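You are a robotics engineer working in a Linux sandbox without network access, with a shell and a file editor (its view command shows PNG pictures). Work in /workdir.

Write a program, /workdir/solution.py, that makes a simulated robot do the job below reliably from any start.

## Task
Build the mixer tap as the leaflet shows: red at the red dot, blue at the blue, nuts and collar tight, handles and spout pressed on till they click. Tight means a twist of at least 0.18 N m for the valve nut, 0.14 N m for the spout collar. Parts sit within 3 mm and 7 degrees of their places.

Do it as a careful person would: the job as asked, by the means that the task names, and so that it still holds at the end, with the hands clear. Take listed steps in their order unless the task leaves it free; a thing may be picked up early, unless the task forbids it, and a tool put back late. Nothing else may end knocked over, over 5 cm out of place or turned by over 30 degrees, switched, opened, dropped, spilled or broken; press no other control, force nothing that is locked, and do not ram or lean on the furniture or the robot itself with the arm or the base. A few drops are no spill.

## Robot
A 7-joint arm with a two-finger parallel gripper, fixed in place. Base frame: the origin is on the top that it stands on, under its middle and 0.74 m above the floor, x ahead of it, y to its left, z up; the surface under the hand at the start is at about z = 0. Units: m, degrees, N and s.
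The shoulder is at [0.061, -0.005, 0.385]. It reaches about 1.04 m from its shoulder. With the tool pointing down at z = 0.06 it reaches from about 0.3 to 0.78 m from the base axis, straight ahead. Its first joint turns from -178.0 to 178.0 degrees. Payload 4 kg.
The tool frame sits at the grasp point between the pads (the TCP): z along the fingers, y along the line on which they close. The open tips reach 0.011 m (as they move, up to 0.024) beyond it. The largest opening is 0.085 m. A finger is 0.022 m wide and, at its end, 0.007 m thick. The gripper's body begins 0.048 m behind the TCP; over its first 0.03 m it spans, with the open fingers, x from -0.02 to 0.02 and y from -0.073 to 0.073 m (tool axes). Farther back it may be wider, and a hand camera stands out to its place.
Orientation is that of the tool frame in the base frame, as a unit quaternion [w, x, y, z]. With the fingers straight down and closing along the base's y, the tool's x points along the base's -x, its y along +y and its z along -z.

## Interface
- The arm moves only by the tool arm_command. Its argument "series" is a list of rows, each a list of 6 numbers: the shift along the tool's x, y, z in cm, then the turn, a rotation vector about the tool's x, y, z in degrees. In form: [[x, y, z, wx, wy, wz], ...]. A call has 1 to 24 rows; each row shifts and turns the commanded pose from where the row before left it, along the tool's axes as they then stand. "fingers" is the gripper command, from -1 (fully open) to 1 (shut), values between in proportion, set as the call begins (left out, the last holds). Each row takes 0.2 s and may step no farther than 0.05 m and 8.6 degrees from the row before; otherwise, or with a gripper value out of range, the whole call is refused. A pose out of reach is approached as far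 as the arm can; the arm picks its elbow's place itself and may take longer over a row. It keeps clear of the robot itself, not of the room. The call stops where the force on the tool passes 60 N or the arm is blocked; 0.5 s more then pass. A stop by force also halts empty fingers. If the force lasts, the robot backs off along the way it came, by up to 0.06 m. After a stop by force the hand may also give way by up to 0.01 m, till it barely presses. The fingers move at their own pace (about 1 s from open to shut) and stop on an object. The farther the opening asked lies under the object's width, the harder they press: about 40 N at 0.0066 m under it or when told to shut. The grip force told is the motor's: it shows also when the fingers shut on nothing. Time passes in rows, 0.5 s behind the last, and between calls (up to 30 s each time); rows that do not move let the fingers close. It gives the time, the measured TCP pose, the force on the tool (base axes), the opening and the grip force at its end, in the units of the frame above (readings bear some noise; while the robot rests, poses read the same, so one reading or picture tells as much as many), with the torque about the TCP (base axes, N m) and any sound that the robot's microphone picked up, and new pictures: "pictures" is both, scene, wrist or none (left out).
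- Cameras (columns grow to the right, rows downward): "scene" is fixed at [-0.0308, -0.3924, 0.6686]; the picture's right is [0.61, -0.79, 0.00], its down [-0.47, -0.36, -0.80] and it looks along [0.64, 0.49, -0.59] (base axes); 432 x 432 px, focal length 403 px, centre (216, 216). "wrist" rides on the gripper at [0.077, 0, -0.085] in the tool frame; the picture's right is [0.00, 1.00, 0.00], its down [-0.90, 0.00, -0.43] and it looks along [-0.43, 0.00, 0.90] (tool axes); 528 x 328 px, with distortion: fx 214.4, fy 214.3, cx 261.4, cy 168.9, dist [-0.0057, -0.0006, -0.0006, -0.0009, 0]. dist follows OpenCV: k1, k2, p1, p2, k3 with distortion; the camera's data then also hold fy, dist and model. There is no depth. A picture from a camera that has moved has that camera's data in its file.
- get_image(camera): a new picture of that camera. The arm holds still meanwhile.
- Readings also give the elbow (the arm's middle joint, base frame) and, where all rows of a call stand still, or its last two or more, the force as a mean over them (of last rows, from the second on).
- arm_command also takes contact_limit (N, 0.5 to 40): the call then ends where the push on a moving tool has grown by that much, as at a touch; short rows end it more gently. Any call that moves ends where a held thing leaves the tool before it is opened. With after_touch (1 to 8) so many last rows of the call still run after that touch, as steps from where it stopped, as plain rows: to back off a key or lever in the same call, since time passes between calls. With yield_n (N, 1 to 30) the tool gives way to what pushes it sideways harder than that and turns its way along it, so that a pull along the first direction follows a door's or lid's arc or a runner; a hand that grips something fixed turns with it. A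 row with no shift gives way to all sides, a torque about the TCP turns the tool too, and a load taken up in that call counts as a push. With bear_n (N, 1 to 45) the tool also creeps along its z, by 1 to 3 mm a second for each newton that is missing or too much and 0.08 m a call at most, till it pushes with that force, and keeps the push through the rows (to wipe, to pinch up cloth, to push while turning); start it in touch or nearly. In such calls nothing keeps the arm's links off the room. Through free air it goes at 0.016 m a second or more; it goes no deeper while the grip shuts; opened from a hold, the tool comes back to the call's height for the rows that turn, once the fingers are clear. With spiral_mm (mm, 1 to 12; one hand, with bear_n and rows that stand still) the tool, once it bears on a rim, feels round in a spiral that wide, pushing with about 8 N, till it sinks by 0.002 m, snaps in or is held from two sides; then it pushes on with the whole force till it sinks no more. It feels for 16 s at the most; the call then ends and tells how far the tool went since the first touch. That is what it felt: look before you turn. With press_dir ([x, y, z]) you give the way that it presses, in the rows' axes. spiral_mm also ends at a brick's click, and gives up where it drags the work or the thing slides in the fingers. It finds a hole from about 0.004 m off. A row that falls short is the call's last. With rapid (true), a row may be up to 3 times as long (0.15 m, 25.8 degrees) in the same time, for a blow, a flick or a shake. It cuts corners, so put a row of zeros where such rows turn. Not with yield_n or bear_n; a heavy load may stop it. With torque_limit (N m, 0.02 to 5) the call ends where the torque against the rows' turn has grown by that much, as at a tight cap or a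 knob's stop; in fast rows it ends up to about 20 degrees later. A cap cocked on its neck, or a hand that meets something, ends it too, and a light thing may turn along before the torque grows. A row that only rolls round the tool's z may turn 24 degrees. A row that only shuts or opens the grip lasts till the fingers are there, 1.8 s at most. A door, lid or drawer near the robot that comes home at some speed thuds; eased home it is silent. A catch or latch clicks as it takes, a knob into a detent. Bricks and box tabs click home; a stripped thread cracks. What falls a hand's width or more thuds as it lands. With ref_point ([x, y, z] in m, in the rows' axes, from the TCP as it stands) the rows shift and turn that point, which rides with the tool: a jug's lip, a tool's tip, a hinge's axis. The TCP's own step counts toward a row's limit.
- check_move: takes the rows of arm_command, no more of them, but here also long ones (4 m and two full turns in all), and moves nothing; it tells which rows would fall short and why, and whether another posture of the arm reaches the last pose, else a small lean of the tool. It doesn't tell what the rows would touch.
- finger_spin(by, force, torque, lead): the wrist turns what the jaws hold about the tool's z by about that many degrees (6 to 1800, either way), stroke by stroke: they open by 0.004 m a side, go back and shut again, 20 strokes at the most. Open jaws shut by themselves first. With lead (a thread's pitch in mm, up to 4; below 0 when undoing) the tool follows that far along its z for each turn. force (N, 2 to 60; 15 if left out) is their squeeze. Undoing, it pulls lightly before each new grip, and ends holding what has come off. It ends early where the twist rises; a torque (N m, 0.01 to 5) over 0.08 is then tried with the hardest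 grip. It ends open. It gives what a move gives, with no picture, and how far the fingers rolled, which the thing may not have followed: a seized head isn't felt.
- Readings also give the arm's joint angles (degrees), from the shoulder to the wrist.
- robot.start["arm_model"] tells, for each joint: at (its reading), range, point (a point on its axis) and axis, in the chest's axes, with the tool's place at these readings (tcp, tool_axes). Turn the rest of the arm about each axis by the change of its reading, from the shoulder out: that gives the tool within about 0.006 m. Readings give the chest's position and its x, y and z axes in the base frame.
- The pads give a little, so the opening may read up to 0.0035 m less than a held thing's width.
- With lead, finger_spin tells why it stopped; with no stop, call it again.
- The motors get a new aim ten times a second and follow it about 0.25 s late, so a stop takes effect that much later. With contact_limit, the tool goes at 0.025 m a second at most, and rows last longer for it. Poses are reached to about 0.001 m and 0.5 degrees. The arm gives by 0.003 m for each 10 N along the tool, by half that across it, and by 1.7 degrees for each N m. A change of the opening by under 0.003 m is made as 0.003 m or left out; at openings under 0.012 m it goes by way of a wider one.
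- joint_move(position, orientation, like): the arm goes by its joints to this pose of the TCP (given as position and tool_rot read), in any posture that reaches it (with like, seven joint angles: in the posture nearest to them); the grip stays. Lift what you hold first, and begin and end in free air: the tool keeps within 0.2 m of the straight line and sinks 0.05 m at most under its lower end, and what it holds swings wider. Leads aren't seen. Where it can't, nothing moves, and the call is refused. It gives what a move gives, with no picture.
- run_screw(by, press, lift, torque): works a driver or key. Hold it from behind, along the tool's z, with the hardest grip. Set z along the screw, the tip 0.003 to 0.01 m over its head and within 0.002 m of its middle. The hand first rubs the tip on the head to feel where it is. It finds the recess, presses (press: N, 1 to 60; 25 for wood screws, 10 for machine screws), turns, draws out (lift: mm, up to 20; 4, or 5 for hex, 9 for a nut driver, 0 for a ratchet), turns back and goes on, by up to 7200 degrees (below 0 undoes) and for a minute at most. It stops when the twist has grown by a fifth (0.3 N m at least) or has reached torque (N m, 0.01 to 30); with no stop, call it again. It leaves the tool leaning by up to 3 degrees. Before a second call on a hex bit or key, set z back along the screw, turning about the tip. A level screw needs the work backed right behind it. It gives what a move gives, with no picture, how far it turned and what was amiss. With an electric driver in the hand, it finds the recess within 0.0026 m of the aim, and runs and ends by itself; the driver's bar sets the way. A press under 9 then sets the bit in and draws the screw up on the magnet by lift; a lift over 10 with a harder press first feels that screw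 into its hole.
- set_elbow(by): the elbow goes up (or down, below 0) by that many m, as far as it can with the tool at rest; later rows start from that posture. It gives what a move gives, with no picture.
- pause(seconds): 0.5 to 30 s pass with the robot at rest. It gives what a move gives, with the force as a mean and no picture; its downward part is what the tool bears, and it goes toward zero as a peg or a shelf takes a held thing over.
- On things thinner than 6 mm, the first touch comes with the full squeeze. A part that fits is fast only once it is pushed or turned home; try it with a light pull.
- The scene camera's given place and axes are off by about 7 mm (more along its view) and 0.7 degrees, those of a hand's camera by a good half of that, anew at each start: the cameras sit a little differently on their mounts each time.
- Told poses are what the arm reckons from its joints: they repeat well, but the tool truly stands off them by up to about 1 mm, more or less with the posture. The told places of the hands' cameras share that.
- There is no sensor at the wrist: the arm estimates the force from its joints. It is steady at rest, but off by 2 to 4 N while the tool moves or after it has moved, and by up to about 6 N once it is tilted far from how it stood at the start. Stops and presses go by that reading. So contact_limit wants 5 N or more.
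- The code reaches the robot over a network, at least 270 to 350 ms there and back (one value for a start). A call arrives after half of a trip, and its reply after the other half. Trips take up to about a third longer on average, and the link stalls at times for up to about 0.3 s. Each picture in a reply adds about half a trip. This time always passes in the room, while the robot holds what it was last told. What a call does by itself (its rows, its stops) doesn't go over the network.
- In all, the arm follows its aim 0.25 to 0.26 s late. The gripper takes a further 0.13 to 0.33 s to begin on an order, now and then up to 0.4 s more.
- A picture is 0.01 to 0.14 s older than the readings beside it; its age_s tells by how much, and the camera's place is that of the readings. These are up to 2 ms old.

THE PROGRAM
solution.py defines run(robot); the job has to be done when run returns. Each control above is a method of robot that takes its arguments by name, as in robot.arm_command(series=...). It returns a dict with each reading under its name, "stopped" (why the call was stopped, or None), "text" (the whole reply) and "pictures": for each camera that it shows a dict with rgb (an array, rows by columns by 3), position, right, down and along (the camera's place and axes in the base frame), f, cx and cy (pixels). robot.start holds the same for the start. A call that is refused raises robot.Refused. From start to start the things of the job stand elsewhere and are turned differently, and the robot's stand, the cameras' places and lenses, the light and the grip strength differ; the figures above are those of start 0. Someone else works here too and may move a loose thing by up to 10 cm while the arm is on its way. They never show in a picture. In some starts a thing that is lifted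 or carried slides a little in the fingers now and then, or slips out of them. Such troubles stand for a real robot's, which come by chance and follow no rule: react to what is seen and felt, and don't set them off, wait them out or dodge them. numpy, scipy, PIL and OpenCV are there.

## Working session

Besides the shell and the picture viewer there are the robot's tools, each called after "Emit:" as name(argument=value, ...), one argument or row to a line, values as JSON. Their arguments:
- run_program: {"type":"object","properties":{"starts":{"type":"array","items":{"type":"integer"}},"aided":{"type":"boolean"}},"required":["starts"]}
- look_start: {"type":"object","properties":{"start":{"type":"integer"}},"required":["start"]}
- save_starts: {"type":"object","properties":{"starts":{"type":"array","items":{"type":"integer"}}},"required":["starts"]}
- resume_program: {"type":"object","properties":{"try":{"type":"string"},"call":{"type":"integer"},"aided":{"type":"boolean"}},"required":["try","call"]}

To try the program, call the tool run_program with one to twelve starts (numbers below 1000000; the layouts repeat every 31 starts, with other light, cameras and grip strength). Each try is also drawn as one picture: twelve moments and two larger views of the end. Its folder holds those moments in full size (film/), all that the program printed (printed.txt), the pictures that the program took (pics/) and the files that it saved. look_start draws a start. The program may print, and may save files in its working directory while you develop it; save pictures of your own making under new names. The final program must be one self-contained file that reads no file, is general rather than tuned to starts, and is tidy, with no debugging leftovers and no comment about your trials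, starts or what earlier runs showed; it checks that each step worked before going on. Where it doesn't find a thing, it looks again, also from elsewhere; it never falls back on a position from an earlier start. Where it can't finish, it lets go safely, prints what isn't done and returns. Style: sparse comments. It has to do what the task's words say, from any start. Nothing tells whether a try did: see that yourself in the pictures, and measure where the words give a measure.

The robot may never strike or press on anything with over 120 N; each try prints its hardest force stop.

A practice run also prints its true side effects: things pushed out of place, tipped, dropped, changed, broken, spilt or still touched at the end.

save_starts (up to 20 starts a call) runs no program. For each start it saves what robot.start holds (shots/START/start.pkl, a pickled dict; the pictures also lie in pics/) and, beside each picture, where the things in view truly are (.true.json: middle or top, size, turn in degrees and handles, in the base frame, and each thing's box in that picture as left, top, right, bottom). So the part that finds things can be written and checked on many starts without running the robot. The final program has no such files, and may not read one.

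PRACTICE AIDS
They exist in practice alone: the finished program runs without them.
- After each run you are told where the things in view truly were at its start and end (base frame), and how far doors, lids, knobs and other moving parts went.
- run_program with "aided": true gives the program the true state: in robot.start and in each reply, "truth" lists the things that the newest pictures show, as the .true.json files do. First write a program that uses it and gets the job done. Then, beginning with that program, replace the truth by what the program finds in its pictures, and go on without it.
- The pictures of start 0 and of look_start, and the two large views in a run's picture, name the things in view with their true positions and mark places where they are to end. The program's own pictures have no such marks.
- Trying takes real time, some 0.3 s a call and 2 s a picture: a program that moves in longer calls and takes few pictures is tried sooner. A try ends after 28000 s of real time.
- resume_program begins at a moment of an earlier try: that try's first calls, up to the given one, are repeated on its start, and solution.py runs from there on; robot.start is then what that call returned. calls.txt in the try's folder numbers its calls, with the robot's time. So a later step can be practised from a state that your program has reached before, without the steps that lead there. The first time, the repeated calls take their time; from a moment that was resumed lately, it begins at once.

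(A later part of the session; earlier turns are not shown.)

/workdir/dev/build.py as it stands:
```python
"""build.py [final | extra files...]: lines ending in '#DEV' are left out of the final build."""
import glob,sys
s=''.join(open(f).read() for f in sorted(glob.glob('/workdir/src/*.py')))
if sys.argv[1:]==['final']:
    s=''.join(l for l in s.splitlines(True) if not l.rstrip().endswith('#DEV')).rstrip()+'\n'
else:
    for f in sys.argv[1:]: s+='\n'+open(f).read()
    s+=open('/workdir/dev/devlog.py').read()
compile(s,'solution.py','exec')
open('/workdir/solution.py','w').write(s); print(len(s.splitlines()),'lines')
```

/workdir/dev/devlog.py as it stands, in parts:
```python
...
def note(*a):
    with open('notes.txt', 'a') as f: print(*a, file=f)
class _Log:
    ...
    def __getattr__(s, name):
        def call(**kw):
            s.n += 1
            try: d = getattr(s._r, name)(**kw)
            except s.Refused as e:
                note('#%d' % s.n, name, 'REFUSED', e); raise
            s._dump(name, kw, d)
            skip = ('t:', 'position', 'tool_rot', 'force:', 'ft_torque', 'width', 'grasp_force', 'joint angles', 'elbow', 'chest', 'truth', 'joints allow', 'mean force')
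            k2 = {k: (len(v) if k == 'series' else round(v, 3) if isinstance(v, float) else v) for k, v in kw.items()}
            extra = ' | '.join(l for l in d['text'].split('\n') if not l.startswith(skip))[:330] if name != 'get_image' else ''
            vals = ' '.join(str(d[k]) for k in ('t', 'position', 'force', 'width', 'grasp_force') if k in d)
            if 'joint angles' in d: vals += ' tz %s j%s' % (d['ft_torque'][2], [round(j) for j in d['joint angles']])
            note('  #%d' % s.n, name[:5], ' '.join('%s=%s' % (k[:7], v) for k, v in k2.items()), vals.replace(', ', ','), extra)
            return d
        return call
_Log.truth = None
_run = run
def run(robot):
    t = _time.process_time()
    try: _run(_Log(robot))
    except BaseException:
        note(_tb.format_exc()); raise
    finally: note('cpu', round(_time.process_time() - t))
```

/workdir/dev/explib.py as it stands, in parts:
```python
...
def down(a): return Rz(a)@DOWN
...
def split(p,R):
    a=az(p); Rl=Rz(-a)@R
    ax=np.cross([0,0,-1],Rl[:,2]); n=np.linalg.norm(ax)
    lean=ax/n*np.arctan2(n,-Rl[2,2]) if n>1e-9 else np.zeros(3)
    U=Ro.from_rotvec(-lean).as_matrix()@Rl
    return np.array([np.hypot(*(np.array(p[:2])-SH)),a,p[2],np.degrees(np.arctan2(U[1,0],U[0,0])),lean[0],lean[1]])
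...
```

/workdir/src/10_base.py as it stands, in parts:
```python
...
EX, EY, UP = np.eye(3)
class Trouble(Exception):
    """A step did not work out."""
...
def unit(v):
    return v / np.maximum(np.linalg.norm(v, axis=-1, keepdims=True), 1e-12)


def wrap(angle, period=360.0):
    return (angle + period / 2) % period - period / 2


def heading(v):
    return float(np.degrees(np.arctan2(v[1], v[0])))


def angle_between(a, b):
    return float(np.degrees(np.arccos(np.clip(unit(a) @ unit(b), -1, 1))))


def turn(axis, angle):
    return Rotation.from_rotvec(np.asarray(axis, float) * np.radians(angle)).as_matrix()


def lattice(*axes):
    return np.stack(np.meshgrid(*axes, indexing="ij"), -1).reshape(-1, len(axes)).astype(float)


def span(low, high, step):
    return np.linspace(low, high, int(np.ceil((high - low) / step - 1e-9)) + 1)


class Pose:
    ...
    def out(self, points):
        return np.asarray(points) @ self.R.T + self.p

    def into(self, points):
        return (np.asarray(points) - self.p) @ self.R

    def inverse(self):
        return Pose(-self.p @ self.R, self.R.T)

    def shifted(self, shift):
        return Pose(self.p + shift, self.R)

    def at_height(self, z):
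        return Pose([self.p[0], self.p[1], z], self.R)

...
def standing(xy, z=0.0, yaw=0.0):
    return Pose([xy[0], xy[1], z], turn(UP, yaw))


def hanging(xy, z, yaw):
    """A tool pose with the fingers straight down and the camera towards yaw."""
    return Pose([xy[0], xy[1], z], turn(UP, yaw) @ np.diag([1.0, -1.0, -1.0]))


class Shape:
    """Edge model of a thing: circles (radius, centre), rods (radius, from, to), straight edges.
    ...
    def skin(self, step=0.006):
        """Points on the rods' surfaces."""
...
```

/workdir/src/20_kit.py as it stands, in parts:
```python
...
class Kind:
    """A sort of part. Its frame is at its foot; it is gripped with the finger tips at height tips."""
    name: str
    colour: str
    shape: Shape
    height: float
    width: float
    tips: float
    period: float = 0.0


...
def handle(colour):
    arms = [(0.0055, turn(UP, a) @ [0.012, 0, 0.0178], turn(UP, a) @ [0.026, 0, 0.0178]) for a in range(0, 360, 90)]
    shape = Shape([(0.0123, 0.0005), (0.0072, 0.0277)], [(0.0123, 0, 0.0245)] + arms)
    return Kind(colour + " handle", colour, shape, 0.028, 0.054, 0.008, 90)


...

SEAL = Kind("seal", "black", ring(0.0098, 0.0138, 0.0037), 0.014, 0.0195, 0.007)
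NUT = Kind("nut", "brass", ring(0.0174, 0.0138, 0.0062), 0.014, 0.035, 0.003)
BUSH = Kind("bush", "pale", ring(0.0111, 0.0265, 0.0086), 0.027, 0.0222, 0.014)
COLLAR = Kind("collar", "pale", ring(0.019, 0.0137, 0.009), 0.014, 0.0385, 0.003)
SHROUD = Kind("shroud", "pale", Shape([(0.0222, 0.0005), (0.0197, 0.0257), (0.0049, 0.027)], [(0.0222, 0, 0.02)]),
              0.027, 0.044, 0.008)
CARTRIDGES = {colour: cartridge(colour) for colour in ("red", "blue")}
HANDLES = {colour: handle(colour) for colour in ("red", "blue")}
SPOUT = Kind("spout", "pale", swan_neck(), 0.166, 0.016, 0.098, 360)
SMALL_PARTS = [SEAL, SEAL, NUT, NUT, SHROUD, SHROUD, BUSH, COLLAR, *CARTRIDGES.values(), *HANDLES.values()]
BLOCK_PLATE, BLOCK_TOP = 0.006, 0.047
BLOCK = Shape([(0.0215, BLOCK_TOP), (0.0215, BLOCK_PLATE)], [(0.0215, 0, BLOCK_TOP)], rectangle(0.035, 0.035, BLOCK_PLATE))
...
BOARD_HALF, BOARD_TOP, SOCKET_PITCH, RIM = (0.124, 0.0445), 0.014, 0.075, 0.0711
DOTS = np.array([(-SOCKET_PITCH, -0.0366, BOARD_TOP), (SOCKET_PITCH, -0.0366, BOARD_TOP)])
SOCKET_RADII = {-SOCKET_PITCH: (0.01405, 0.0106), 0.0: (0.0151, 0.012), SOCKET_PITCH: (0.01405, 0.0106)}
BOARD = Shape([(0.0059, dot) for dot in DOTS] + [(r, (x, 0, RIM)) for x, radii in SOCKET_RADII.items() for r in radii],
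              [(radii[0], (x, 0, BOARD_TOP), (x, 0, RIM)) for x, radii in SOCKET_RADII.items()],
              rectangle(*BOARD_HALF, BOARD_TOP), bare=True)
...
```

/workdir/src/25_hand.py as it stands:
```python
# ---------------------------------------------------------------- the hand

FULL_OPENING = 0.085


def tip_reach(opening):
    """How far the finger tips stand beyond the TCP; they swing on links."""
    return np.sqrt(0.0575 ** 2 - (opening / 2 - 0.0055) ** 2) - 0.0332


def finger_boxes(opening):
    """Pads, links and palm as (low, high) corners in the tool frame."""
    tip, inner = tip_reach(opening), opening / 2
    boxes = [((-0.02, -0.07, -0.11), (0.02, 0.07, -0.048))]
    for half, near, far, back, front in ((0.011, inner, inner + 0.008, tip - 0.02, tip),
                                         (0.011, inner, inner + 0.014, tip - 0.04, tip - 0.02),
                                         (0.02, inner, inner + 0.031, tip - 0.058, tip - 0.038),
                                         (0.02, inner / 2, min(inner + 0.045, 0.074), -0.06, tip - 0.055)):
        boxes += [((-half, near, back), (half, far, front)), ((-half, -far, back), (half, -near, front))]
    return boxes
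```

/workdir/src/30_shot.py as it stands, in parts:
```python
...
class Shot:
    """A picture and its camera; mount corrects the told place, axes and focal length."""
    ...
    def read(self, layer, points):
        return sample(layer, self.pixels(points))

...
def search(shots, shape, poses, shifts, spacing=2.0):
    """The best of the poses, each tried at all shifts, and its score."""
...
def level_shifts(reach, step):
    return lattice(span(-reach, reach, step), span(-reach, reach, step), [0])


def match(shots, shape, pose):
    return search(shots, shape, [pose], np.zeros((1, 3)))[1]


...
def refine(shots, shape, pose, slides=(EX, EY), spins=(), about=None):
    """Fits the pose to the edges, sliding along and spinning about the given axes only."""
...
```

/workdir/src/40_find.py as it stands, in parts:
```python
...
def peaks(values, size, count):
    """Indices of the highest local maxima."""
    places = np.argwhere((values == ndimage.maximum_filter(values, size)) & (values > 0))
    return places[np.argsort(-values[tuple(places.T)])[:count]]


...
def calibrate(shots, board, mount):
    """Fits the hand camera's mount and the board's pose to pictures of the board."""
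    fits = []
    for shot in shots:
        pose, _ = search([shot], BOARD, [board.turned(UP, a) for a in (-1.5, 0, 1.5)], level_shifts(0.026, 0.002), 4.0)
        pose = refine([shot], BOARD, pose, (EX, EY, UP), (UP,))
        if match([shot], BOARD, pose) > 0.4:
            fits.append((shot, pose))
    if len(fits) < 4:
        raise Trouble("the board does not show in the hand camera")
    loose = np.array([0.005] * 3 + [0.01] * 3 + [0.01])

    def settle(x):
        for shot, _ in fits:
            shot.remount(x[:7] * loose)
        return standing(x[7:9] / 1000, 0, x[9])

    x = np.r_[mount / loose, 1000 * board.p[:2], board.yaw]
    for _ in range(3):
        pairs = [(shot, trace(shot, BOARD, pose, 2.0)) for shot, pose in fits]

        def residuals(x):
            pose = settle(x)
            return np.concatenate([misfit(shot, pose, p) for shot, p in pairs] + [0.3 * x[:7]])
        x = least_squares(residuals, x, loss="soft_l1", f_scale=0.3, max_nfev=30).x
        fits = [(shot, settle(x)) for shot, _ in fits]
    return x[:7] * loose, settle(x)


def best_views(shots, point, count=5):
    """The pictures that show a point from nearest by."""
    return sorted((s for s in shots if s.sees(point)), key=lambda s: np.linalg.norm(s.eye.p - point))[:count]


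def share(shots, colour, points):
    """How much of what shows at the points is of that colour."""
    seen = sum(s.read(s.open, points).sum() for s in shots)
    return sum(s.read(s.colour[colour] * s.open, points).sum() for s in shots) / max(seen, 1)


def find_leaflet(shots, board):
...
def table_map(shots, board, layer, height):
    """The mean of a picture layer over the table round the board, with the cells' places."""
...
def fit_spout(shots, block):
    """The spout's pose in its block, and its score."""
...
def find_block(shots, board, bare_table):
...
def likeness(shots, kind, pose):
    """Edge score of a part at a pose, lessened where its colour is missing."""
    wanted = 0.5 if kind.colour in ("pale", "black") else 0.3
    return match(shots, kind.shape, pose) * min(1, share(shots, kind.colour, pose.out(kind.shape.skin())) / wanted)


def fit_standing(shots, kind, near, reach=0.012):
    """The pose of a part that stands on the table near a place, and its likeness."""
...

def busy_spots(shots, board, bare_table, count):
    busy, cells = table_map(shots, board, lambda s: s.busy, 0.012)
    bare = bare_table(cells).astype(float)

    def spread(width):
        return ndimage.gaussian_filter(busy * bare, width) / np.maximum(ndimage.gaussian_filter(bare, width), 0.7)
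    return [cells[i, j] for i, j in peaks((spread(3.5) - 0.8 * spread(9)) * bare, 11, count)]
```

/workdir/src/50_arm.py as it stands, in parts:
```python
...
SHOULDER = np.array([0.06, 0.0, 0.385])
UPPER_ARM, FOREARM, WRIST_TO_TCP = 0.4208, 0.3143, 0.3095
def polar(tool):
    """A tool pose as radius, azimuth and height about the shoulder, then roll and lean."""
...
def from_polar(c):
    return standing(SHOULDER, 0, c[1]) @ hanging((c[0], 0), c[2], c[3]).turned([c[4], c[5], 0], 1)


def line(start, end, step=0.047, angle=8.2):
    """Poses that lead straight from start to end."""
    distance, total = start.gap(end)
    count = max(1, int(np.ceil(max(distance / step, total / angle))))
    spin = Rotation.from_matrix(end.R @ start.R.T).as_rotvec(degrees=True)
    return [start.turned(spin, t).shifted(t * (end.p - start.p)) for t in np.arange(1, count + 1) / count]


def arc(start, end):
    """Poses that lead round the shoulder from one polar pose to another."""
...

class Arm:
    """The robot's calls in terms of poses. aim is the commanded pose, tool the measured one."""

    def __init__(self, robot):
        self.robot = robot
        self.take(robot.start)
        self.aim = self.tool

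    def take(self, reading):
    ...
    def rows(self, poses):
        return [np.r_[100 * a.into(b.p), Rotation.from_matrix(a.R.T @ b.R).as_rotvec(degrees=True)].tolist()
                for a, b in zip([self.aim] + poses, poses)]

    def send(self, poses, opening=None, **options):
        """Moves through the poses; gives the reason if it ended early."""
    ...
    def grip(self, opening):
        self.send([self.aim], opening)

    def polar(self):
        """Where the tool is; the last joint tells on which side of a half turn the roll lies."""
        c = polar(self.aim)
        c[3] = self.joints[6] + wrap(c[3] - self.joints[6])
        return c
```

View /workdir/tmp/a.png

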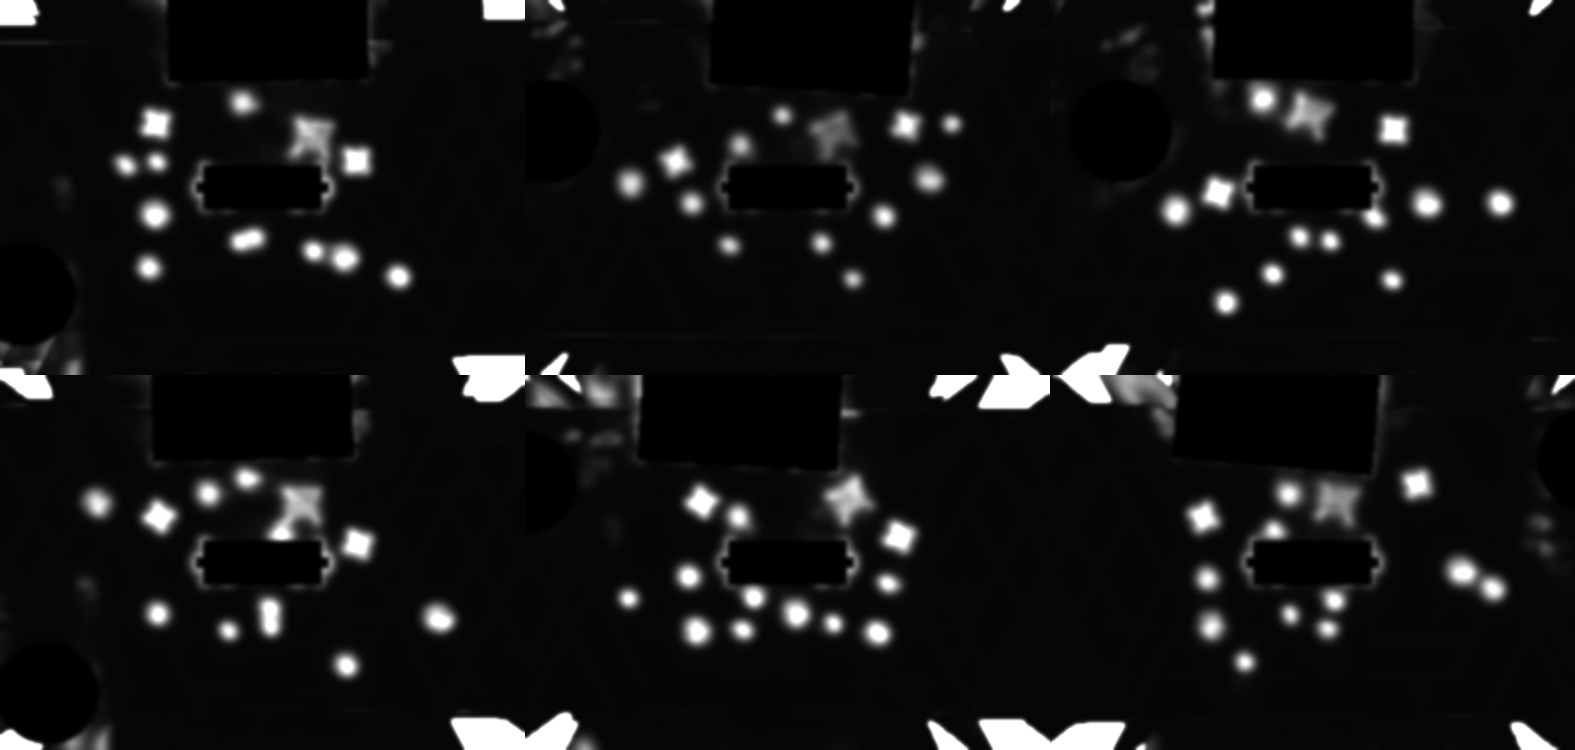

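```bash
cd /workdir && python - <<'E'
p='/workdir/src/40_find.py'; s=open(p).read()
i=s.index('def busy_spots')
s=s[:i]+'''def roundness(shot):
    """High where edges of all directions lie close together, as round a small thing."""
    def spread(layer):
        return cv2.GaussianBlur(layer, (0, 0), 5)
    mixed = spread(shot.busy ** 2) - np.linalg.norm(spread(shot.edge * shot.busy[..., None]), axis=2)
    return np.log(np.maximum(mixed / 0.01, 1))


def likely_spots(shots, board, bare_table, count):
    values, cells = table_map(shots, board, roundness, 0.012)
    values = ndimage.gaussian_filter(np.exp(values) * bare_table(cells), 2)
    return [cells[i, j] for i, j in peaks(values - 5, 9, count)]


'''
s=s.replace('''    wanted = 0.5 if kind.colour in ("pale", "black") else 0.3
    return match(shots, kind.shape, pose) * min(1, share(shots, kind.colour, pose.out(kind.shape.skin())) / wanted)
''','''    skin = pose.out(kind.shape.skin())
    fit = min(1, share(shots, kind.colour, skin) / 0.3)
    if kind.colour in ("pale", "black"):
        fit *= np.clip(1.3 - 2 * sum(share(shots, colour, skin) for colour in ("red", "blue", "brass")), 0, 1)
    return fit * match(shots, kind.shape, pose)
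''')
open(p,'w').write(s)

p='/workdir/src/25_hand.py'; s=open(p).read()
s+='''WRIST_BOXES = [((0.059, -0.016, -0.115), (0.101, 0.016, -0.072)),
               ((0.03, -0.016, -0.135), (0.08, 0.016, -0.09)),
               ((0.03, -0.051, -0.17), (0.081, 0.051, -0.132)),
               ((-0.059, -0.022, -0.121), (-0.03, 0.022, -0.074))]
WRIST_RODS = [(0.042, -0.23, -0.08), (0.05, -0.37, -0.16)]


class Hand:
    """The room that the hand takes up at an opening, with the points of what it holds."""

    def __init__(self, opening, load=None):
        own = np.array(finger_boxes(opening) + WRIST_BOXES)
        self.corners = np.vstack([lattice(*box.T) for box in own])
        self.boxes = own if load is None else np.r_[own, [(load.min(0), load.max(0))]]
        self.low, self.high = np.minimum(self.boxes.min((0, 1)), [0, 0, -0.37]), self.boxes.max((0, 1))

    def clearance(self, tools, points, enough=0.02):
        """The least distance from the points at any of the poses; 0 if the hand is in the table."""
        gap = enough
        for tool in tools:
            q = tool.into(points)
            q = q[((q > self.low - gap) & (q < self.high + gap)).all(1)]
            if len(q):
                beyond = np.maximum(np.maximum(self.boxes[:, :1] - q, q - self.boxes[:, 1:]), 0)
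                gap = min(gap, np.sqrt((beyond ** 2).sum(2).min()))
                for radius, back, front in WRIST_RODS:
                    aside = np.maximum(np.hypot(q[:, 0], q[:, 1]) - radius, 0)
                    gap = min(gap, np.hypot(aside, q[:, 2] - np.clip(q[:, 2], back, front)).min())
            if gap == 0 or tool.out(self.corners)[:, 2].min() < 0.0005:
                return 0.0
        return gap


'''
open(p,'w').write(s)

p='/workdir/src/50_arm.py'; s=open(p).read()
s=s.replace('''class Arm:''','''def through(corners, step=0.047, angle=8.2):
    return [pose for a, b in zip(corners, corners[1:]) for pose in line(a, b, step, angle)]


def strain(tool):
    """How awkward a pose is for the arm with its elbow up; infinite if it is out of reach."""
    wrist = tool.p - WRIST_TO_TCP * tool.R[:, 2] - SHOULDER
    stretch = np.linalg.norm(wrist)
    if not 0.25 < stretch < 0.732:
        return np.inf
    side = unit(np.cross(UP, wrist))
    along = (UPPER_ARM ** 2 - FOREARM ** 2 + stretch ** 2) / (2 * stretch)
    elbow = along * unit(wrist) + np.sqrt(UPPER_ARM ** 2 - along ** 2) * np.cross(unit(wrist), side)
    bend = angle_between(wrist - elbow, tool.R[:, 2])
    swivel = abs(heading([tool.R[:, 2] @ np.cross(side, unit(wrist - elbow)), tool.R[:, 2] @ side]))
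    if bend > 115:
        return np.inf
    excess = [(stretch - 0.7) / 0.02, (0.28 - stretch) / 0.02, (bend - 104) / 8, (12 - bend) / 12,
              min(swivel - 45, 90) / 45, (abs(polar(tool)[3]) - 135) / 30]
    return float((np.maximum(excess, 0) ** 2).sum())


class Arm:''')
s=s.rstrip()+'''

    def reaches(self, poses):
        stride = -(-len(poses) // 24)
        return "fall short" not in self.robot.check_move(series=self.rows(poses[::-stride][::-1]))["text"]

    def move(self, poses, opening=None, **options):
        stop = self.send(poses, opening, **options)
        if stop:
            raise Trouble(stop)

    def settle(self, target, tolerance=0.0003):
        """Brings the measured pose onto target. Tiny steps stick, so each goes by way of a short rise."""
        for _ in range(5):
            error = target.p - self.tool.p
            if np.hypot(*error[:2]) < tolerance and abs(error[2]) < 0.001 and self.tool.gap(target)[1] < 0.5:
                return
            goal = Pose(self.aim.p + error, target.R @ self.tool.R.T @ self.aim.R)
            self.move(through([self.aim, goal.shifted(0.005 * UP), goal]))

    def feel(self, shift, limit=5):
        """Moves slowly until something is touched; tells whether it was."""
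        stop = self.send(line(self.aim, self.aim.shifted(shift), 0.003), contact_limit=limit)
        if stop and "force on the tool changed" not in stop:
            raise Trouble(stop)
        return bool(stop)

    def bear(self, force, rows=8, **options):
        """Pushes straight down; gives what the robot tells of it."""
        self.send([self.aim] * rows, bear_n=force, press_dir=(-UP @ self.aim.R).tolist(), **options)
        self.aim = self.tool
        return self.reading["text"]


'''
open(p,'w').write(s)

p='/workdir/src/20_kit.py'; s=open(p).read()
s=s.replace('return Kind(colour + " handle", colour, shape, 0.028, 0.054, 0.008, 90)','return Kind(colour + " handle", colour, shape, 0.028, 0.038, 0.008, period=90, grip_yaw=45)')
s=s.replace('''    period: float = 0.0
''','''    squeeze: float = 0.012
    period: float = 0.0
    grip_yaw: float = 0.0
''')
s=s.replace("0.014, 0.0195, 0.007)","0.014, 0.0195, 0.007, squeeze=0.003)").replace("0.027, 0.0222, 0.014)","0.027, 0.0222, 0.014, squeeze=0.004)").replace("0.016, 0.098, 360)","0.016, 0.098, period=360, grip_yaw=180)")
open(p,'w').write(s)
E
cat > src/60_table.py <<'E'
# ---------------------------------------------------------------- what is where

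def cuboid(low, high, step):
    """Points on the faces of a box."""
    points = lattice(*[span(a, b, step) for a, b in zip(low, high)])
    return points[(np.isclose(points, low) | np.isclose(points, high)).any(1)]


STAND_POINTS = np.vstack([cuboid((-0.117, -0.132, 0.05), (0.122, 0.242, 0.112), 0.015),
                          Shape(rods=[(0.11, 0, 0.05), (0.04, (-0.065, 0.185, 0.1), (-0.065, 0.185, 0.8)),
                                      (0.065, (0.06, 0, 0.1), (0.06, 0, 0.45))]).skin(0.02)])
BOARD_POINTS = np.vstack([cuboid((-0.124, -0.0445, 0), (0.124, 0.0445, BOARD_TOP), 0.007),
                          cuboid((-0.143, -0.01, 0), (0.143, 0.01, 0.005), 0.007),
                          cuboid((-SOCKET_PITCH, -0.011, 0.03), (SOCKET_PITCH, 0.011, 0.05), 0.007)]
                         + [Shape(rods=[(0.022, BOARD_TOP, 0.06), (0.015, 0.06, RIM)]).skin() + x * EX
                            for x in SOCKET_RADII])
LEAFLET_POINTS = np.vstack([lattice(span(-0.212, 0.212, 0.012), span(0, 1, 0.035)) @ [EX, (0, 0.135, 0.266)],
                            lattice([-0.212, 0.212], span(0, 1, 0.04)) @ [EX, (0, -0.056, 0.266)] + 0.195 * EY])


@dataclass(eq=False)
class Part:
    kind: Kind
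    pose: Pose = None
    fitted: bool = False

    def points(self):
        return self.pose.out(self.kind.shape.skin())


class Table:
    """Where the things are. A part whose pose is None has to be looked for."""

    def __init__(self, board):
        self.board, self.leaflet, self.block = board, None, None
        self.spout = Part(SPOUT)
        self.parts = [Part(kind) for kind in SMALL_PARTS] + [self.spout]

    def points(self, without=None):
        """Points on everything that the hand must keep clear of."""
        groups = [STAND_POINTS, self.board.out(BOARD_POINTS)]
        groups += [part.points() for part in self.parts if part.pose and part is not without]
        if self.leaflet:
            groups.append(self.leaflet.out(LEAFLET_POINTS))
        if self.block:
            groups.append(self.block.out(np.r_[BLOCK.skin(), cuboid((-0.035, -0.035, 0), (0.035, 0.035, BLOCK_PLATE), 0.006)]))
        return np.vstack(groups)

    def bare(self, cells):
        """Which places nothing known stands on."""
        def within(pose, half_x, half_y):
            return (np.abs(pose.into(cells)[..., :2]) < (half_x, half_y)).all(-1)
        taken = within(self.board, 0.126, 0.047) | within(self.board, 0.143, 0.012)
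        taken |= np.hypot(cells[..., 0], cells[..., 1]) < 0.11
        if self.leaflet:
            taken |= within(self.leaflet @ standing((0, 0.2)), 0.215, 0.205)
        if self.block:
            taken |= within(self.block, 0.037, 0.037)
        for part in self.parts:
            if part.pose:
                taken |= np.linalg.norm((cells - part.pose.p)[..., :2], axis=-1) < part.kind.width / 2 + 0.01
        return ~taken

    def update(self, shots):
        """Finds the leaflet, the spout and all loose parts anew."""
        leaflet, score = find_leaflet(shots, self.board)
        note("leaflet", leaflet.p, score)  #DEV
        self.leaflet = leaflet if score > 0.35 else self.leaflet
        loose = [part for part in self.parts if not part.fitted]
        self.block = None
        for part in loose:
            part.pose = None
        block, score = find_block(shots, self.board, self.bare)
        note("block", block and block.p, score)  #DEV
        self.block = block if score > 0.2 else None
        if self.block and self.spout in loose:
            spout, score = fit_spout(shots, block)
            note("spout", spout.p, spout.yaw, score)  #DEV
            self.spout.pose = spout if score > 0.2 else None
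        for _ in range(2):
            self.assign(shots, [part for part in loose if not part.pose and part is not self.spout])

    def assign(self, shots, missing):
        """Shares out the likely spots among the missing parts."""
        fits = []
        for spot in likely_spots(shots, self.board, self.bare, len(missing) + 8) if missing else []:
            views = best_views(shots, spot, 4)
            if views:
                fits.append({kind: fit_standing(views, kind, spot) for kind in {part.kind for part in missing}})
        scores = np.array([[fit[part.kind][1] for part in missing] for fit in fits]).reshape(len(fits), len(missing))
        for row, col in sorted(zip(*linear_sum_assignment(-scores)), key=lambda cell: -scores[cell]):
            pose, score = fits[row][missing[col].kind]
            note("found", missing[col].kind.name, pose.p, round(pose.yaw), round(score, 2))  #DEV
            if score > 0.33 and self.bare(pose.p):
                missing[col].pose = pose


E
cat > src/70_worker.py <<'E'
# ---------------------------------------------------------------- looking, reaching, carrying

OVERVIEW = 0.31


def grips(part):
    """Ways to take a standing part, as (cost, tool pose); the hand may lean about its closing line."""
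    kind = part.kind
    yaws = part.pose.yaw + kind.grip_yaw + np.arange(0, 360, kind.period or 10)
    for lean, yaw in lattice(span(-55, 55, 5), yaws):
        R = hanging((0, 0), 0, yaw).R @ turn(EY, lean)
        slope = abs(R[2, 0])
        height = max(kind.tips, 0.0025 + (0.011 - 0.01 * slope) * slope)
        crossing = [-0.01 * R[2, 0], 0, tip_reach(kind.width)]
        yield (1 + abs(lean) / 25 if lean else 0), Pose(part.pose.out(height * UP) - R @ crossing, R)


class Worker:
    """Looks, moves among the things, takes parts up and sets them down."""

    def __init__(self, robot):
        self.robot, self.arm = robot, Arm(robot)
        self.mount, self.table = None, None
        self.held, self.in_hand = None, None

    def look(self):
        picture = self.robot.get_image(camera="wrist")["pictures"]["wrist"]
        return Shot(picture, self.mount, self.arm.tool, self.arm.opening)

    def look_from(self, xy, yaw, height=OVERVIEW):
        goal = polar(hanging(xy, height, yaw))
        goal[0], goal[3] = np.clip(goal[0], 0.27, 0.67), np.clip(goal[3], -155, 155)
        self.travel(from_polar(goal), FULL_OPENING)
        return self.look()

    def spot_board(self):
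        """A rough pose of the board, from the start's pictures or else from a look round."""
        pictures = self.robot.start["pictures"]
        shots = [Shot(pictures["scene"]), Shot(pictures["wrist"], None, self.arm.tool, self.arm.opening)]
        for azimuth in (0, 45, 90, -45, -90, None):
            pose, score = max(map(find_board, shots), key=lambda found: found[1])
            if score > 0.42:
                return pose.at_height(0)
            if azimuth is not None:
                shots = [self.look_from(standing(SHOULDER, 0, azimuth).out(0.5 * EX), azimuth),
                         Shot(self.robot.get_image(camera="scene")["pictures"]["scene"])]
        raise Trouble("the tap's board is not to be seen")

    def overview(self, board):
        stations = [(-0.25, 0), (-0.25, 0.16), (0, 0.16), (0.25, 0.16), (0.25, 0), (0, -0.04)]
        return [self.look_from(board.out([x, side * y, 0]), board.yaw + 90 * side)
                for side in (-1, 1) for x, y in stations[::-side]]

    def get_bearings(self):
        """Finds the board and the things round it, and calibrates the hand camera on the board."""
        board = self.spot_board()
        shots = self.overview(board)
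        self.mount, board = calibrate(shots, board, np.zeros(7))
        shots = [Shot(s.picture, self.mount, s.tool, s.opening) for s in shots]
        board = max((board, board.turned(UP, 180)), key=lambda pose: match(shots, BOARD, pose))
        self.table = Table(board)
        self.table.update(shots)
        close = [self.look_from(board.out([x, y, 0]), board.yaw + yaw, height) for x, y, yaw, height in (
            (-0.06, -0.02, 90, 0.21), (0.06, -0.02, 90, 0.21), (0, -0.06, 90, 0.21), (0, 0.04, -90, 0.21),
            (0.07, -0.02, -90, 0.21), (-0.07, -0.02, -90, 0.21))]
        for x in (-0.05, 0.05):
            tool = hanging(board.out([x, -0.02, 0]), 0.12, board.yaw - 90)
            if strain(tool) < 2 and self.way_in(tool, Hand(FULL_OPENING), self.table.points(), 0.012, [0]):
                self.travel(tool)
                close.append(self.look())
        self.mount, self.table.board = calibrate(close + best_views(shots, board.p, 4), board, self.mount)
        note("mount", self.mount * 1e3, self.table.board.p, self.table.board.yaw)  #DEV
        return close

    def hand(self, opening=None):
        load = self.in_hand.out(np.r_[self.held.kind.shape.skin(), [(0, 0, 0)]]) if self.held else None
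        return Hand(min(self.arm.opening if opening is None else opening, FULL_OPENING), load)

    def route(self, goal, opening=None):
        """Poses up, across and down to goal, no higher than the things on the way call for."""
        start, end = self.arm.polar(), polar(goal)
        hands, points = (self.hand(), self.hand(opening)), self.table.points(self.held) if self.table else STAND_POINTS
        for height in max(start[2], end[2]) + span(0, 0.24, 0.02):
            over_start, over_end = np.r_[start[:2], height, start[3:]], np.r_[end[:2], height, end[3:]]
            across = [from_polar(over_start)] + arc(over_start, over_end)
            if height > 0.3 or all(h.clearance(through(across, 0.016), points, 0.016) >= 0.016 for h in hands):
                break
        rise = arc(start, over_start) if height > start[2] else []
        sink = across[-1:] + arc(over_end, end) if height > end[2] else []
        return rise + across + sink

    def travel(self, goal, opening=None):
        self.arm.aim = self.arm.tool
        self.arm.move(self.route(goal, opening), opening)

    def way_in(self, tool, hand, points, gap, slants):
        """Corners of a free way from above to a tool pose, or None."""
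        level = unit(tool.R[:, 0] * [1, 1, 0])
        for slant in slants:
            for rise in (0.06, 0.025):
                door = tool.shifted(slant * level + rise * UP)
                corners = [door, tool.shifted(0.012 * UP), tool]
                if hand.clearance(through(corners[::-1] + [door.shifted(0.16 * UP)], 0.01), points, gap) >= gap:
                    return corners
        return None

    def plan(self, options, hand, points, slants=(0, 0.03, -0.03, 0.06, -0.06, 0.1, -0.1)):
        """The way in to the best of the (cost, tool pose) options that is free and in reach."""
        ranked = []
        for cost, tool in options:
            cost += strain(tool)
            gap = hand.clearance([tool], points, 0.014) if cost < 20 else 0
            if gap > 0.0015:
                ranked.append((cost + 0.016 / gap, gap, tool))
        for cost, gap, tool in sorted(ranked, key=lambda option: option[0])[:60]:
            corners = self.way_in(tool, hand, points, min(0.8 * gap, 0.008), slants)
            self.arm.aim = self.arm.tool
            if corners and self.arm.reaches(self.route(corners[0]) + through(corners)):
                note("plan cost %.1f gap %.1f" % (cost, gap * 1e3), polar(tool), corners[0].p - tool.p)  #DEV
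                return corners
        raise Trouble("no free way for the hand")

    def sight(self, part, reach):
        """Corrects a loose part's pose by a new picture."""
        shot = self.look()
        if part.kind is SPOUT:
            pose, _ = search([shot], SPOUT.shape, [part.pose], level_shifts(reach / 2, 0.001))
            pose = refine([shot], SPOUT.shape, pose)
            score = match([shot], SPOUT.shape, pose)
        else:
            pose, score = fit_standing([shot], part.kind, part.pose.p, reach)
        note("sight", part.kind.name, pose.p, (pose.p - part.pose.p) * 1e3, round(pose.yaw), round(score, 2), true(part.kind, pose.p))  #DEV
        if score < 0.25:
            part.pose = None
            raise Trouble("the %s is not where it was" % part.kind.name)
        change = wrap(pose.yaw - part.pose.yaw, part.kind.period) if part.kind.period else 0
        part.pose = standing(pose.p, pose.p[2], part.pose.yaw + change)

    def take(self, part):
        arm, kind = self.arm, part.kind
        opening = kind.width + 0.014
        corners = self.plan(grips(part), Hand(opening), self.table.points(part))
        self.travel(corners[0], opening)
        corners = [part.pose.inverse() @ corner for corner in corners]
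        self.sight(part, 0.012)
        arm.move(through([arm.aim] + [part.pose @ corner for corner in corners]), contact_limit=8)
        self.sight(part, 0.003)
        arm.settle(part.pose @ corners[-1], 0.0008)
        arm.grip(kind.width - kind.squeeze)
        if abs(arm.opening - kind.width) > 0.004 or arm.opening < kind.width - kind.squeeze + 0.0004:
            arm.grip(opening)
            arm.move(through([arm.aim] + [part.pose @ corner for corner in corners[-2::-1]]))
            raise Trouble("the fingers did not get the " + kind.name)
        self.sight(part, 0.003)
        self.held, self.in_hand = part, arm.tool.inverse() @ part.pose
        note("in hand", self.in_hand.p * 1e3)  #DEV
        arm.move(through([arm.aim] + [part.pose @ corner for corner in corners[-2::-1]], 0.006 if kind is SPOUT else 0.02))

    def placings(self, poses):
        """The tool poses that put the held part at the poses, a half turn of the camera from the front costing 1."""
        tools = [pose @ self.in_hand.inverse() for pose in poses]
        return [(abs(wrap(tool.yaw - self.table.board.yaw + 90)) / 180, tool) for tool in tools]

    def let_go(self):
        part, self.held = self.held, None
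        part.pose = self.arm.tool @ self.in_hand
        self.arm.grip(part.kind.width + 0.014)

    def free_spots(self):
        """Places near the board with room for the hand, the best first."""
        points = self.table.points(self.held)
        spots = self.table.board.out(lattice(span(-0.24, 0.24, 0.02), span(-0.2, 0.1, 0.02), [0]))
        room = np.array([np.hypot(*(points - spot)[:, :2].T).min() for spot in spots])
        off_reach = np.abs(np.hypot(*(spots - SHOULDER)[:, :2].T) - 0.55)
        return spots[np.argsort(0.1 * off_reach + 0.1 * np.linalg.norm(spots - self.table.board.p, axis=1) - np.minimum(room, 0.07))]

    def set_down(self):
        """Stands the held part on a free spot, from where it can be taken straight."""
        part = self.held
        poses = [standing(spot, 0, yaw) for spot in self.free_spots()[:40:4] for yaw in range(0, 360, 15)]
        corners = self.plan(self.placings(poses), self.hand(part.kind.width + 0.014), self.table.points(part))
        self.travel(corners[0])
        self.arm.move(through(corners[:2]))
        self.arm.feel(-0.014 * UP)
        self.let_go()
        part.pose = standing(part.pose.p, 0, part.pose.yaw)
        self.arm.move(through([self.arm.aim] + corners[-2::-1]))

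    def check_hold(self, shot):
        """How far the held part has moved in the fingers."""
        shape, tool = self.held.kind.shape, self.arm.tool
        pose = tool @ self.in_hand
        found, score = search([shot], shape, [pose], np.outer(span(-0.008, 0.008, 0.0004), tool.R[:, 0]))
        found = refine([shot], shape, found, (tool.R[:, 0], tool.R[:, 1]))
        free = refine([shot], shape, found, tuple(tool.R.T), (tool.R[:, 1],))  #DEV
        note("hold", (found.p - pose.p) @ tool.R * 1e3, "%.2f %.2f" % (match([shot], shape, pose), score), "free", (free.p - pose.p) @ tool.R * 1e3, round(free.gap(pose)[1], 1), pose.p, true(self.held.kind, pose.p))  #DEV
        return found.gap(pose)[0]


E
cat > src/80_job.py <<'E'
# ---------------------------------------------------------------- the job

@dataclass
class Step:
    """A part goes onto the socket at x: its foot passes the height entry and is let go at rest."""
    kind: Kind
    x: float
    entry: float
    rest: float
    home: float
    twist: float = 0.0
    click: bool = False


def leaflet_steps(red_x):
    sides = {"red": red_x, "blue": -red_x}
    return ([Step(SEAL, x, 0.072, 0.067, 0.04) for x in sides.values()]
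            + [Step(CARTRIDGES[colour], x, 0.072, 0.054, 0.054) for colour, x in sides.items()]
            + [Step(NUT, x, 0.108, 0.068, 0.064, twist=0.36) for x in sides.values()]
            + [Step(BUSH, 0, 0.072, 0.061, 0.047), Step(COLLAR, 0, 0.075, 0.068, 0.064, twist=0.32)]
            + [Step(SHROUD, x, 0.108, 0.06, 0.06) for x in sides.values()]
            + [Step(HANDLES[colour], x, 0.108, 0.091, 0.09, click=True) for colour, x in sides.items()]
            + [Step(SPOUT, 0, 0.078, 0.047, 0.047, click=True)])


class Fitter(Worker):
    def seat(self, step, height):
        return self.table.board @ standing((step.x, 0), height, -90)

    def choose(self, kind):
        for _ in range(3):
            found = [part for part in self.table.parts if part.kind is kind and part.pose and not part.fitted]
            if found:
                return min(found, key=lambda part: np.linalg.norm(part.pose.p - self.table.board.p))
            self.table.update(self.overview(self.table.board))
        raise Trouble("no %s is to be seen" % kind.name)

    def bring(self, step):
        """Ends with the part held straight over its socket."""
        for _ in range(5):
            self.take(self.choose(step.kind))
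            if angle_between(self.arm.tool.R[:, 2], -UP) < 2:
                seats = [self.seat(step, step.rest + 0.008).turned(UP, a) for a in np.arange(0, 360, step.kind.period or 10)]
                points = self.points_round(step)
                tool = self.plan(self.placings(seats), Hand(step.kind.width + 0.014), points, [0])[-1]
                tool = tool.shifted((step.entry - step.rest) * UP)
                self.travel(tool.shifted(0.012 * UP))
                self.arm.settle(tool)
                shot = self.look()
                board = refine([shot], BOARD, self.table.board, (EX, EY, UP))  #DEV
                note("board off", (board.p - self.table.board.p) * 1e3, round(match([shot], BOARD, board), 2))  #DEV
                if self.check_hold(shot) < 0.0008 or step.kind is SPOUT:
                    return
            self.set_down()
        raise Trouble("the %s keeps sliding in the fingers" % step.kind.name)

    def points_round(self, step):
        """What the hand must keep clear of while it works on a socket."""
        points = self.table.points(self.held)
        return points[np.hypot(*(points - self.seat(step, 0).p)[:, :2].T) > 0.029]

    def foot(self):
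        return (self.arm.tool @ self.in_hand).p[2]

    def lower(self, step):
        """Lowers the held part to its rest, feeling for the opening if it lands on a rim."""
        drops_in = step.rest - step.home > 0.01
        for _ in range(3):
            self.arm.feel((step.rest - (0 if drops_in else 0.004) - self.foot()) * UP)
            note("lowered", round((self.foot() - step.rest) * 1e3, 1))  #DEV
            if self.foot() < step.rest + 0.0015:
                return
            self.arm.bear(8, 2, spiral_mm=3)
            note("spiral", round((self.foot() - step.rest) * 1e3, 1), ((self.arm.tool @ self.in_hand).p - self.seat(step, 0).p) * 1e3)  #DEV
            if self.foot() < step.rest + 0.0015:
                return
        raise Trouble("the %s does not go in" % step.kind.name)

    def free_rolls(self, step, tool, hand):
        """The widest range of rolls through which the hand can turn at a socket."""
        rolls, points = span(-150, 150, 5), self.points_round(step)
        for gap in (0.012, 0.008, 0.005, 0.002):
            free = [hand.clearance([tool.turned(UP, roll)], points, gap) >= gap for roll in rolls]
            runs = [rolls[run] for run in ndimage.find_objects(ndimage.label(free)[0])]
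            widest = max(runs, key=len, default=[])
            if len(widest) > 9:
                return widest[0], widest[-1]
        raise Trouble("no room to turn the " + step.kind.name)

    def screw(self, step):
        arm, kind = self.arm, step.kind
        opening = kind.width + 0.011
        axis = self.seat(step, 0).p
        above = kind.tips + tip_reach(kind.width)
        tool = hanging(axis, step.home + above, heading(axis - SHOULDER))
        low, high = self.free_rolls(step, tool, Hand(opening))
        height, turned, snug = step.rest, 0.0, False
        while turned < 2200:
            start = tool.turned(UP, high).at_height(height + above)
            arm.aim = arm.tool
            arm.move(arm.rolled(high - arm.polar()[3], 22, start.p - arm.aim.p))
            arm.settle(start, 0.0005)
            arm.grip(0)
            stroke = min(high - low, 60 if snug else 280)
            stop = arm.send(arm.rolled(-stroke, 2.5 if snug else 12, -0.0015 * stroke / 360 * UP),
                            torque_limit=step.twist if snug else 0.25)
            done = high - arm.polar()[3]
            twist = arm.reading["ft_torque"][2]
            arm.send([arm.aim] * 2)  #DEV
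            arm.grip(opening)
            twist -= arm.reading["ft_torque"][2]
            turned += max(done, 20)
            height = max(step.home, height - 0.0015 * done / 360)
            if _Log.truth: self.look()  #DEV
            note("stroke", round(done), "snug", snug, "stop", bool(stop), "twist %.2f" % twist, true(kind, axis))  #DEV
            if stop and snug:
                return
            snug = bool(stop)
        raise Trouble("the %s does not come tight" % kind.name)

    def press(self, kind):
        for force in (15, 25, 35, 45, 45):
            if "heard: snap" in self.arm.bear(force):
                return
        raise Trouble("the %s did not click" % kind.name)

    def press_cap(self, step):
        arm = self.arm
        tool = hanging(self.seat(step, 0).p, step.rest + step.kind.height + tip_reach(0) + 0.006, arm.tool.yaw)
        arm.move(line(arm.aim, tool))
        arm.grip(0)
        arm.settle(tool, 0.0006)
        arm.feel(-0.012 * UP)
        self.press(step.kind)

    def fit(self, step):
        arm = self.arm
        self.bring(step)
        part = self.held
        self.lower(step)
        if step.kind is SPOUT:
            self.press(SPOUT)
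        self.let_go()
        part.fitted, part.pose = True, self.seat(step, step.home)
        if step.twist:
            self.screw(step)
        elif step.click and step.kind is not SPOUT:
            self.press_cap(step)
        arm.move(line(arm.aim, arm.aim.at_height(max(step.entry, step.home + step.kind.height) + 0.04)))
        shot = self.look()
        pose, _ = search([shot], step.kind.shape, [part.pose], np.outer(span(-0.004, 0.02, 0.0005), UP))
        pose = refine([shot], step.kind.shape, pose, (UP,))
        note("DONE", step.kind.name, "dz %.1f" % (1e3 * (pose.p[2] - step.home)), round(match([shot], step.kind.shape, pose), 2), true(step.kind, pose.p))  #DEV


def run(robot):
    fitter = Fitter(robot)
    shots = fitter.get_bearings()
    left, right = (share(shots, "red", dot) - share(shots, "blue", dot) for dot in fitter.table.board.out(DOTS))
    for step in leaflet_steps(-SOCKET_PITCH if left > right else SOCKET_PITCH):
        note("STEP", step.kind.name, step.x)  #DEV
        for attempt in range(3):
            try:
                fitter.fit(step)
                break
            except Trouble as trouble:
                note("TROUBLE", trouble)  #DEV
                fitter.look(); robot.get_image(camera="scene")
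                if fitter.held or attempt == 2:
                    print("not done:", step.kind.name, trouble)
                    return
    print("done")
E
python - <<'E'
p='/workdir/src/50_arm.py'; s=open(p).read()
s=s.replace('''    def reaches(self''','''    def rolled(self, angle, step, shift):
        """Poses that turn the hand about its own axis, counterclockwise seen from above, while it shifts."""
        count = max(1, int(np.ceil(abs(angle) / step)))
        return [self.aim.turned(-self.aim.R[:, 2], t * angle).shifted(t * shift) for t in np.arange(1, count + 1) / count]

    def reaches(self''')
open(p,'w').write(s)
p='/workdir/dev/devlog.py'; s=open(p).read()
s=s.replace("_Log.truth = None\n","""_Log.truth = None
def true(kind, p):
    c = [t for t in _Log.truth or [] if all(w in t['name'] for w in kind.name.split()) and (kind is not SPOUT or 'swan' in t['name'])]
    if not c: return ''
    t = min(c, key=lambda t: np.hypot(*(t['centre'][:2] - p[:2])))
    return 'TRUE %s yaw %s tilt %s z %s' % (t['centre'][:2], t['yaw'], t['tilt'], t['foot_top_z'])
""")
open(p,'w').write(s)
E
python dev/build.py
```

```text
1251 lines
```

Emit:
run_program(
  starts=[1],
  aided=true,
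)

```text
start 1: the program ran to its end; ended at 1133 s after 633 calls; force stops 0; side effects: none; picture: runs/014_start1/film.png
truly, at the start (base frame, m): seat seal middle [0.43, 0.404, 0.007], turned 36.0 degrees; red cartridge middle [0.593, 0.179, 0.027], turned 117.0 degrees; valve shroud middle [0.522, 0.154, 0.014], turned 102.0 degrees; seat seal middle [0.419, 0.202, 0.007], turned 91.0 degrees; blue cartridge middle [0.557, 0.092, 0.027], turned 44.0 degrees; valve shroud middle [0.698, 0.141, 0.014], turned 9.0 degrees; spout bush middle [0.633, 0.117, 0.014], turned 180.0 degrees; valve nut middle [0.37, 0.278, 0.007], turned -77.0 degrees; red tap handle middle [0.365, 0.354, 0.014], turned -119.0 degrees; valve nut middle [0.795, 0.18, 0.007], turned 135.0 degrees; blue tap handle middle [0.792, 0.263, 0.014], turned -153.0 degrees; spout collar middle [0.521, 0.419, 0.007], turned 160.0 degrees; swan spout middle [0.654, 0.394, 0.089], turned -103.0 degrees
truly, at the end (base frame, m): valve shroud middle [0.485, 0.28, 0.074], turned 11.0 degrees; valve shroud middle [0.635, 0.28, 0.074], turned -81.0 degrees; spout bush middle [0.56, 0.28, 0.061], turned 90.0 degrees; red tap handle middle [0.485, 0.279, 0.104], turned 88.0 degrees; blue tap handle middle [0.635, 0.279, 0.104], turned 90.0 degrees; spout collar middle [0.56, 0.28, 0.071], turned 47.0 degrees; swan spout middle [0.607, 0.391, 0.009], turned 74.0 degrees
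not done: spout no spout is to be seen
```

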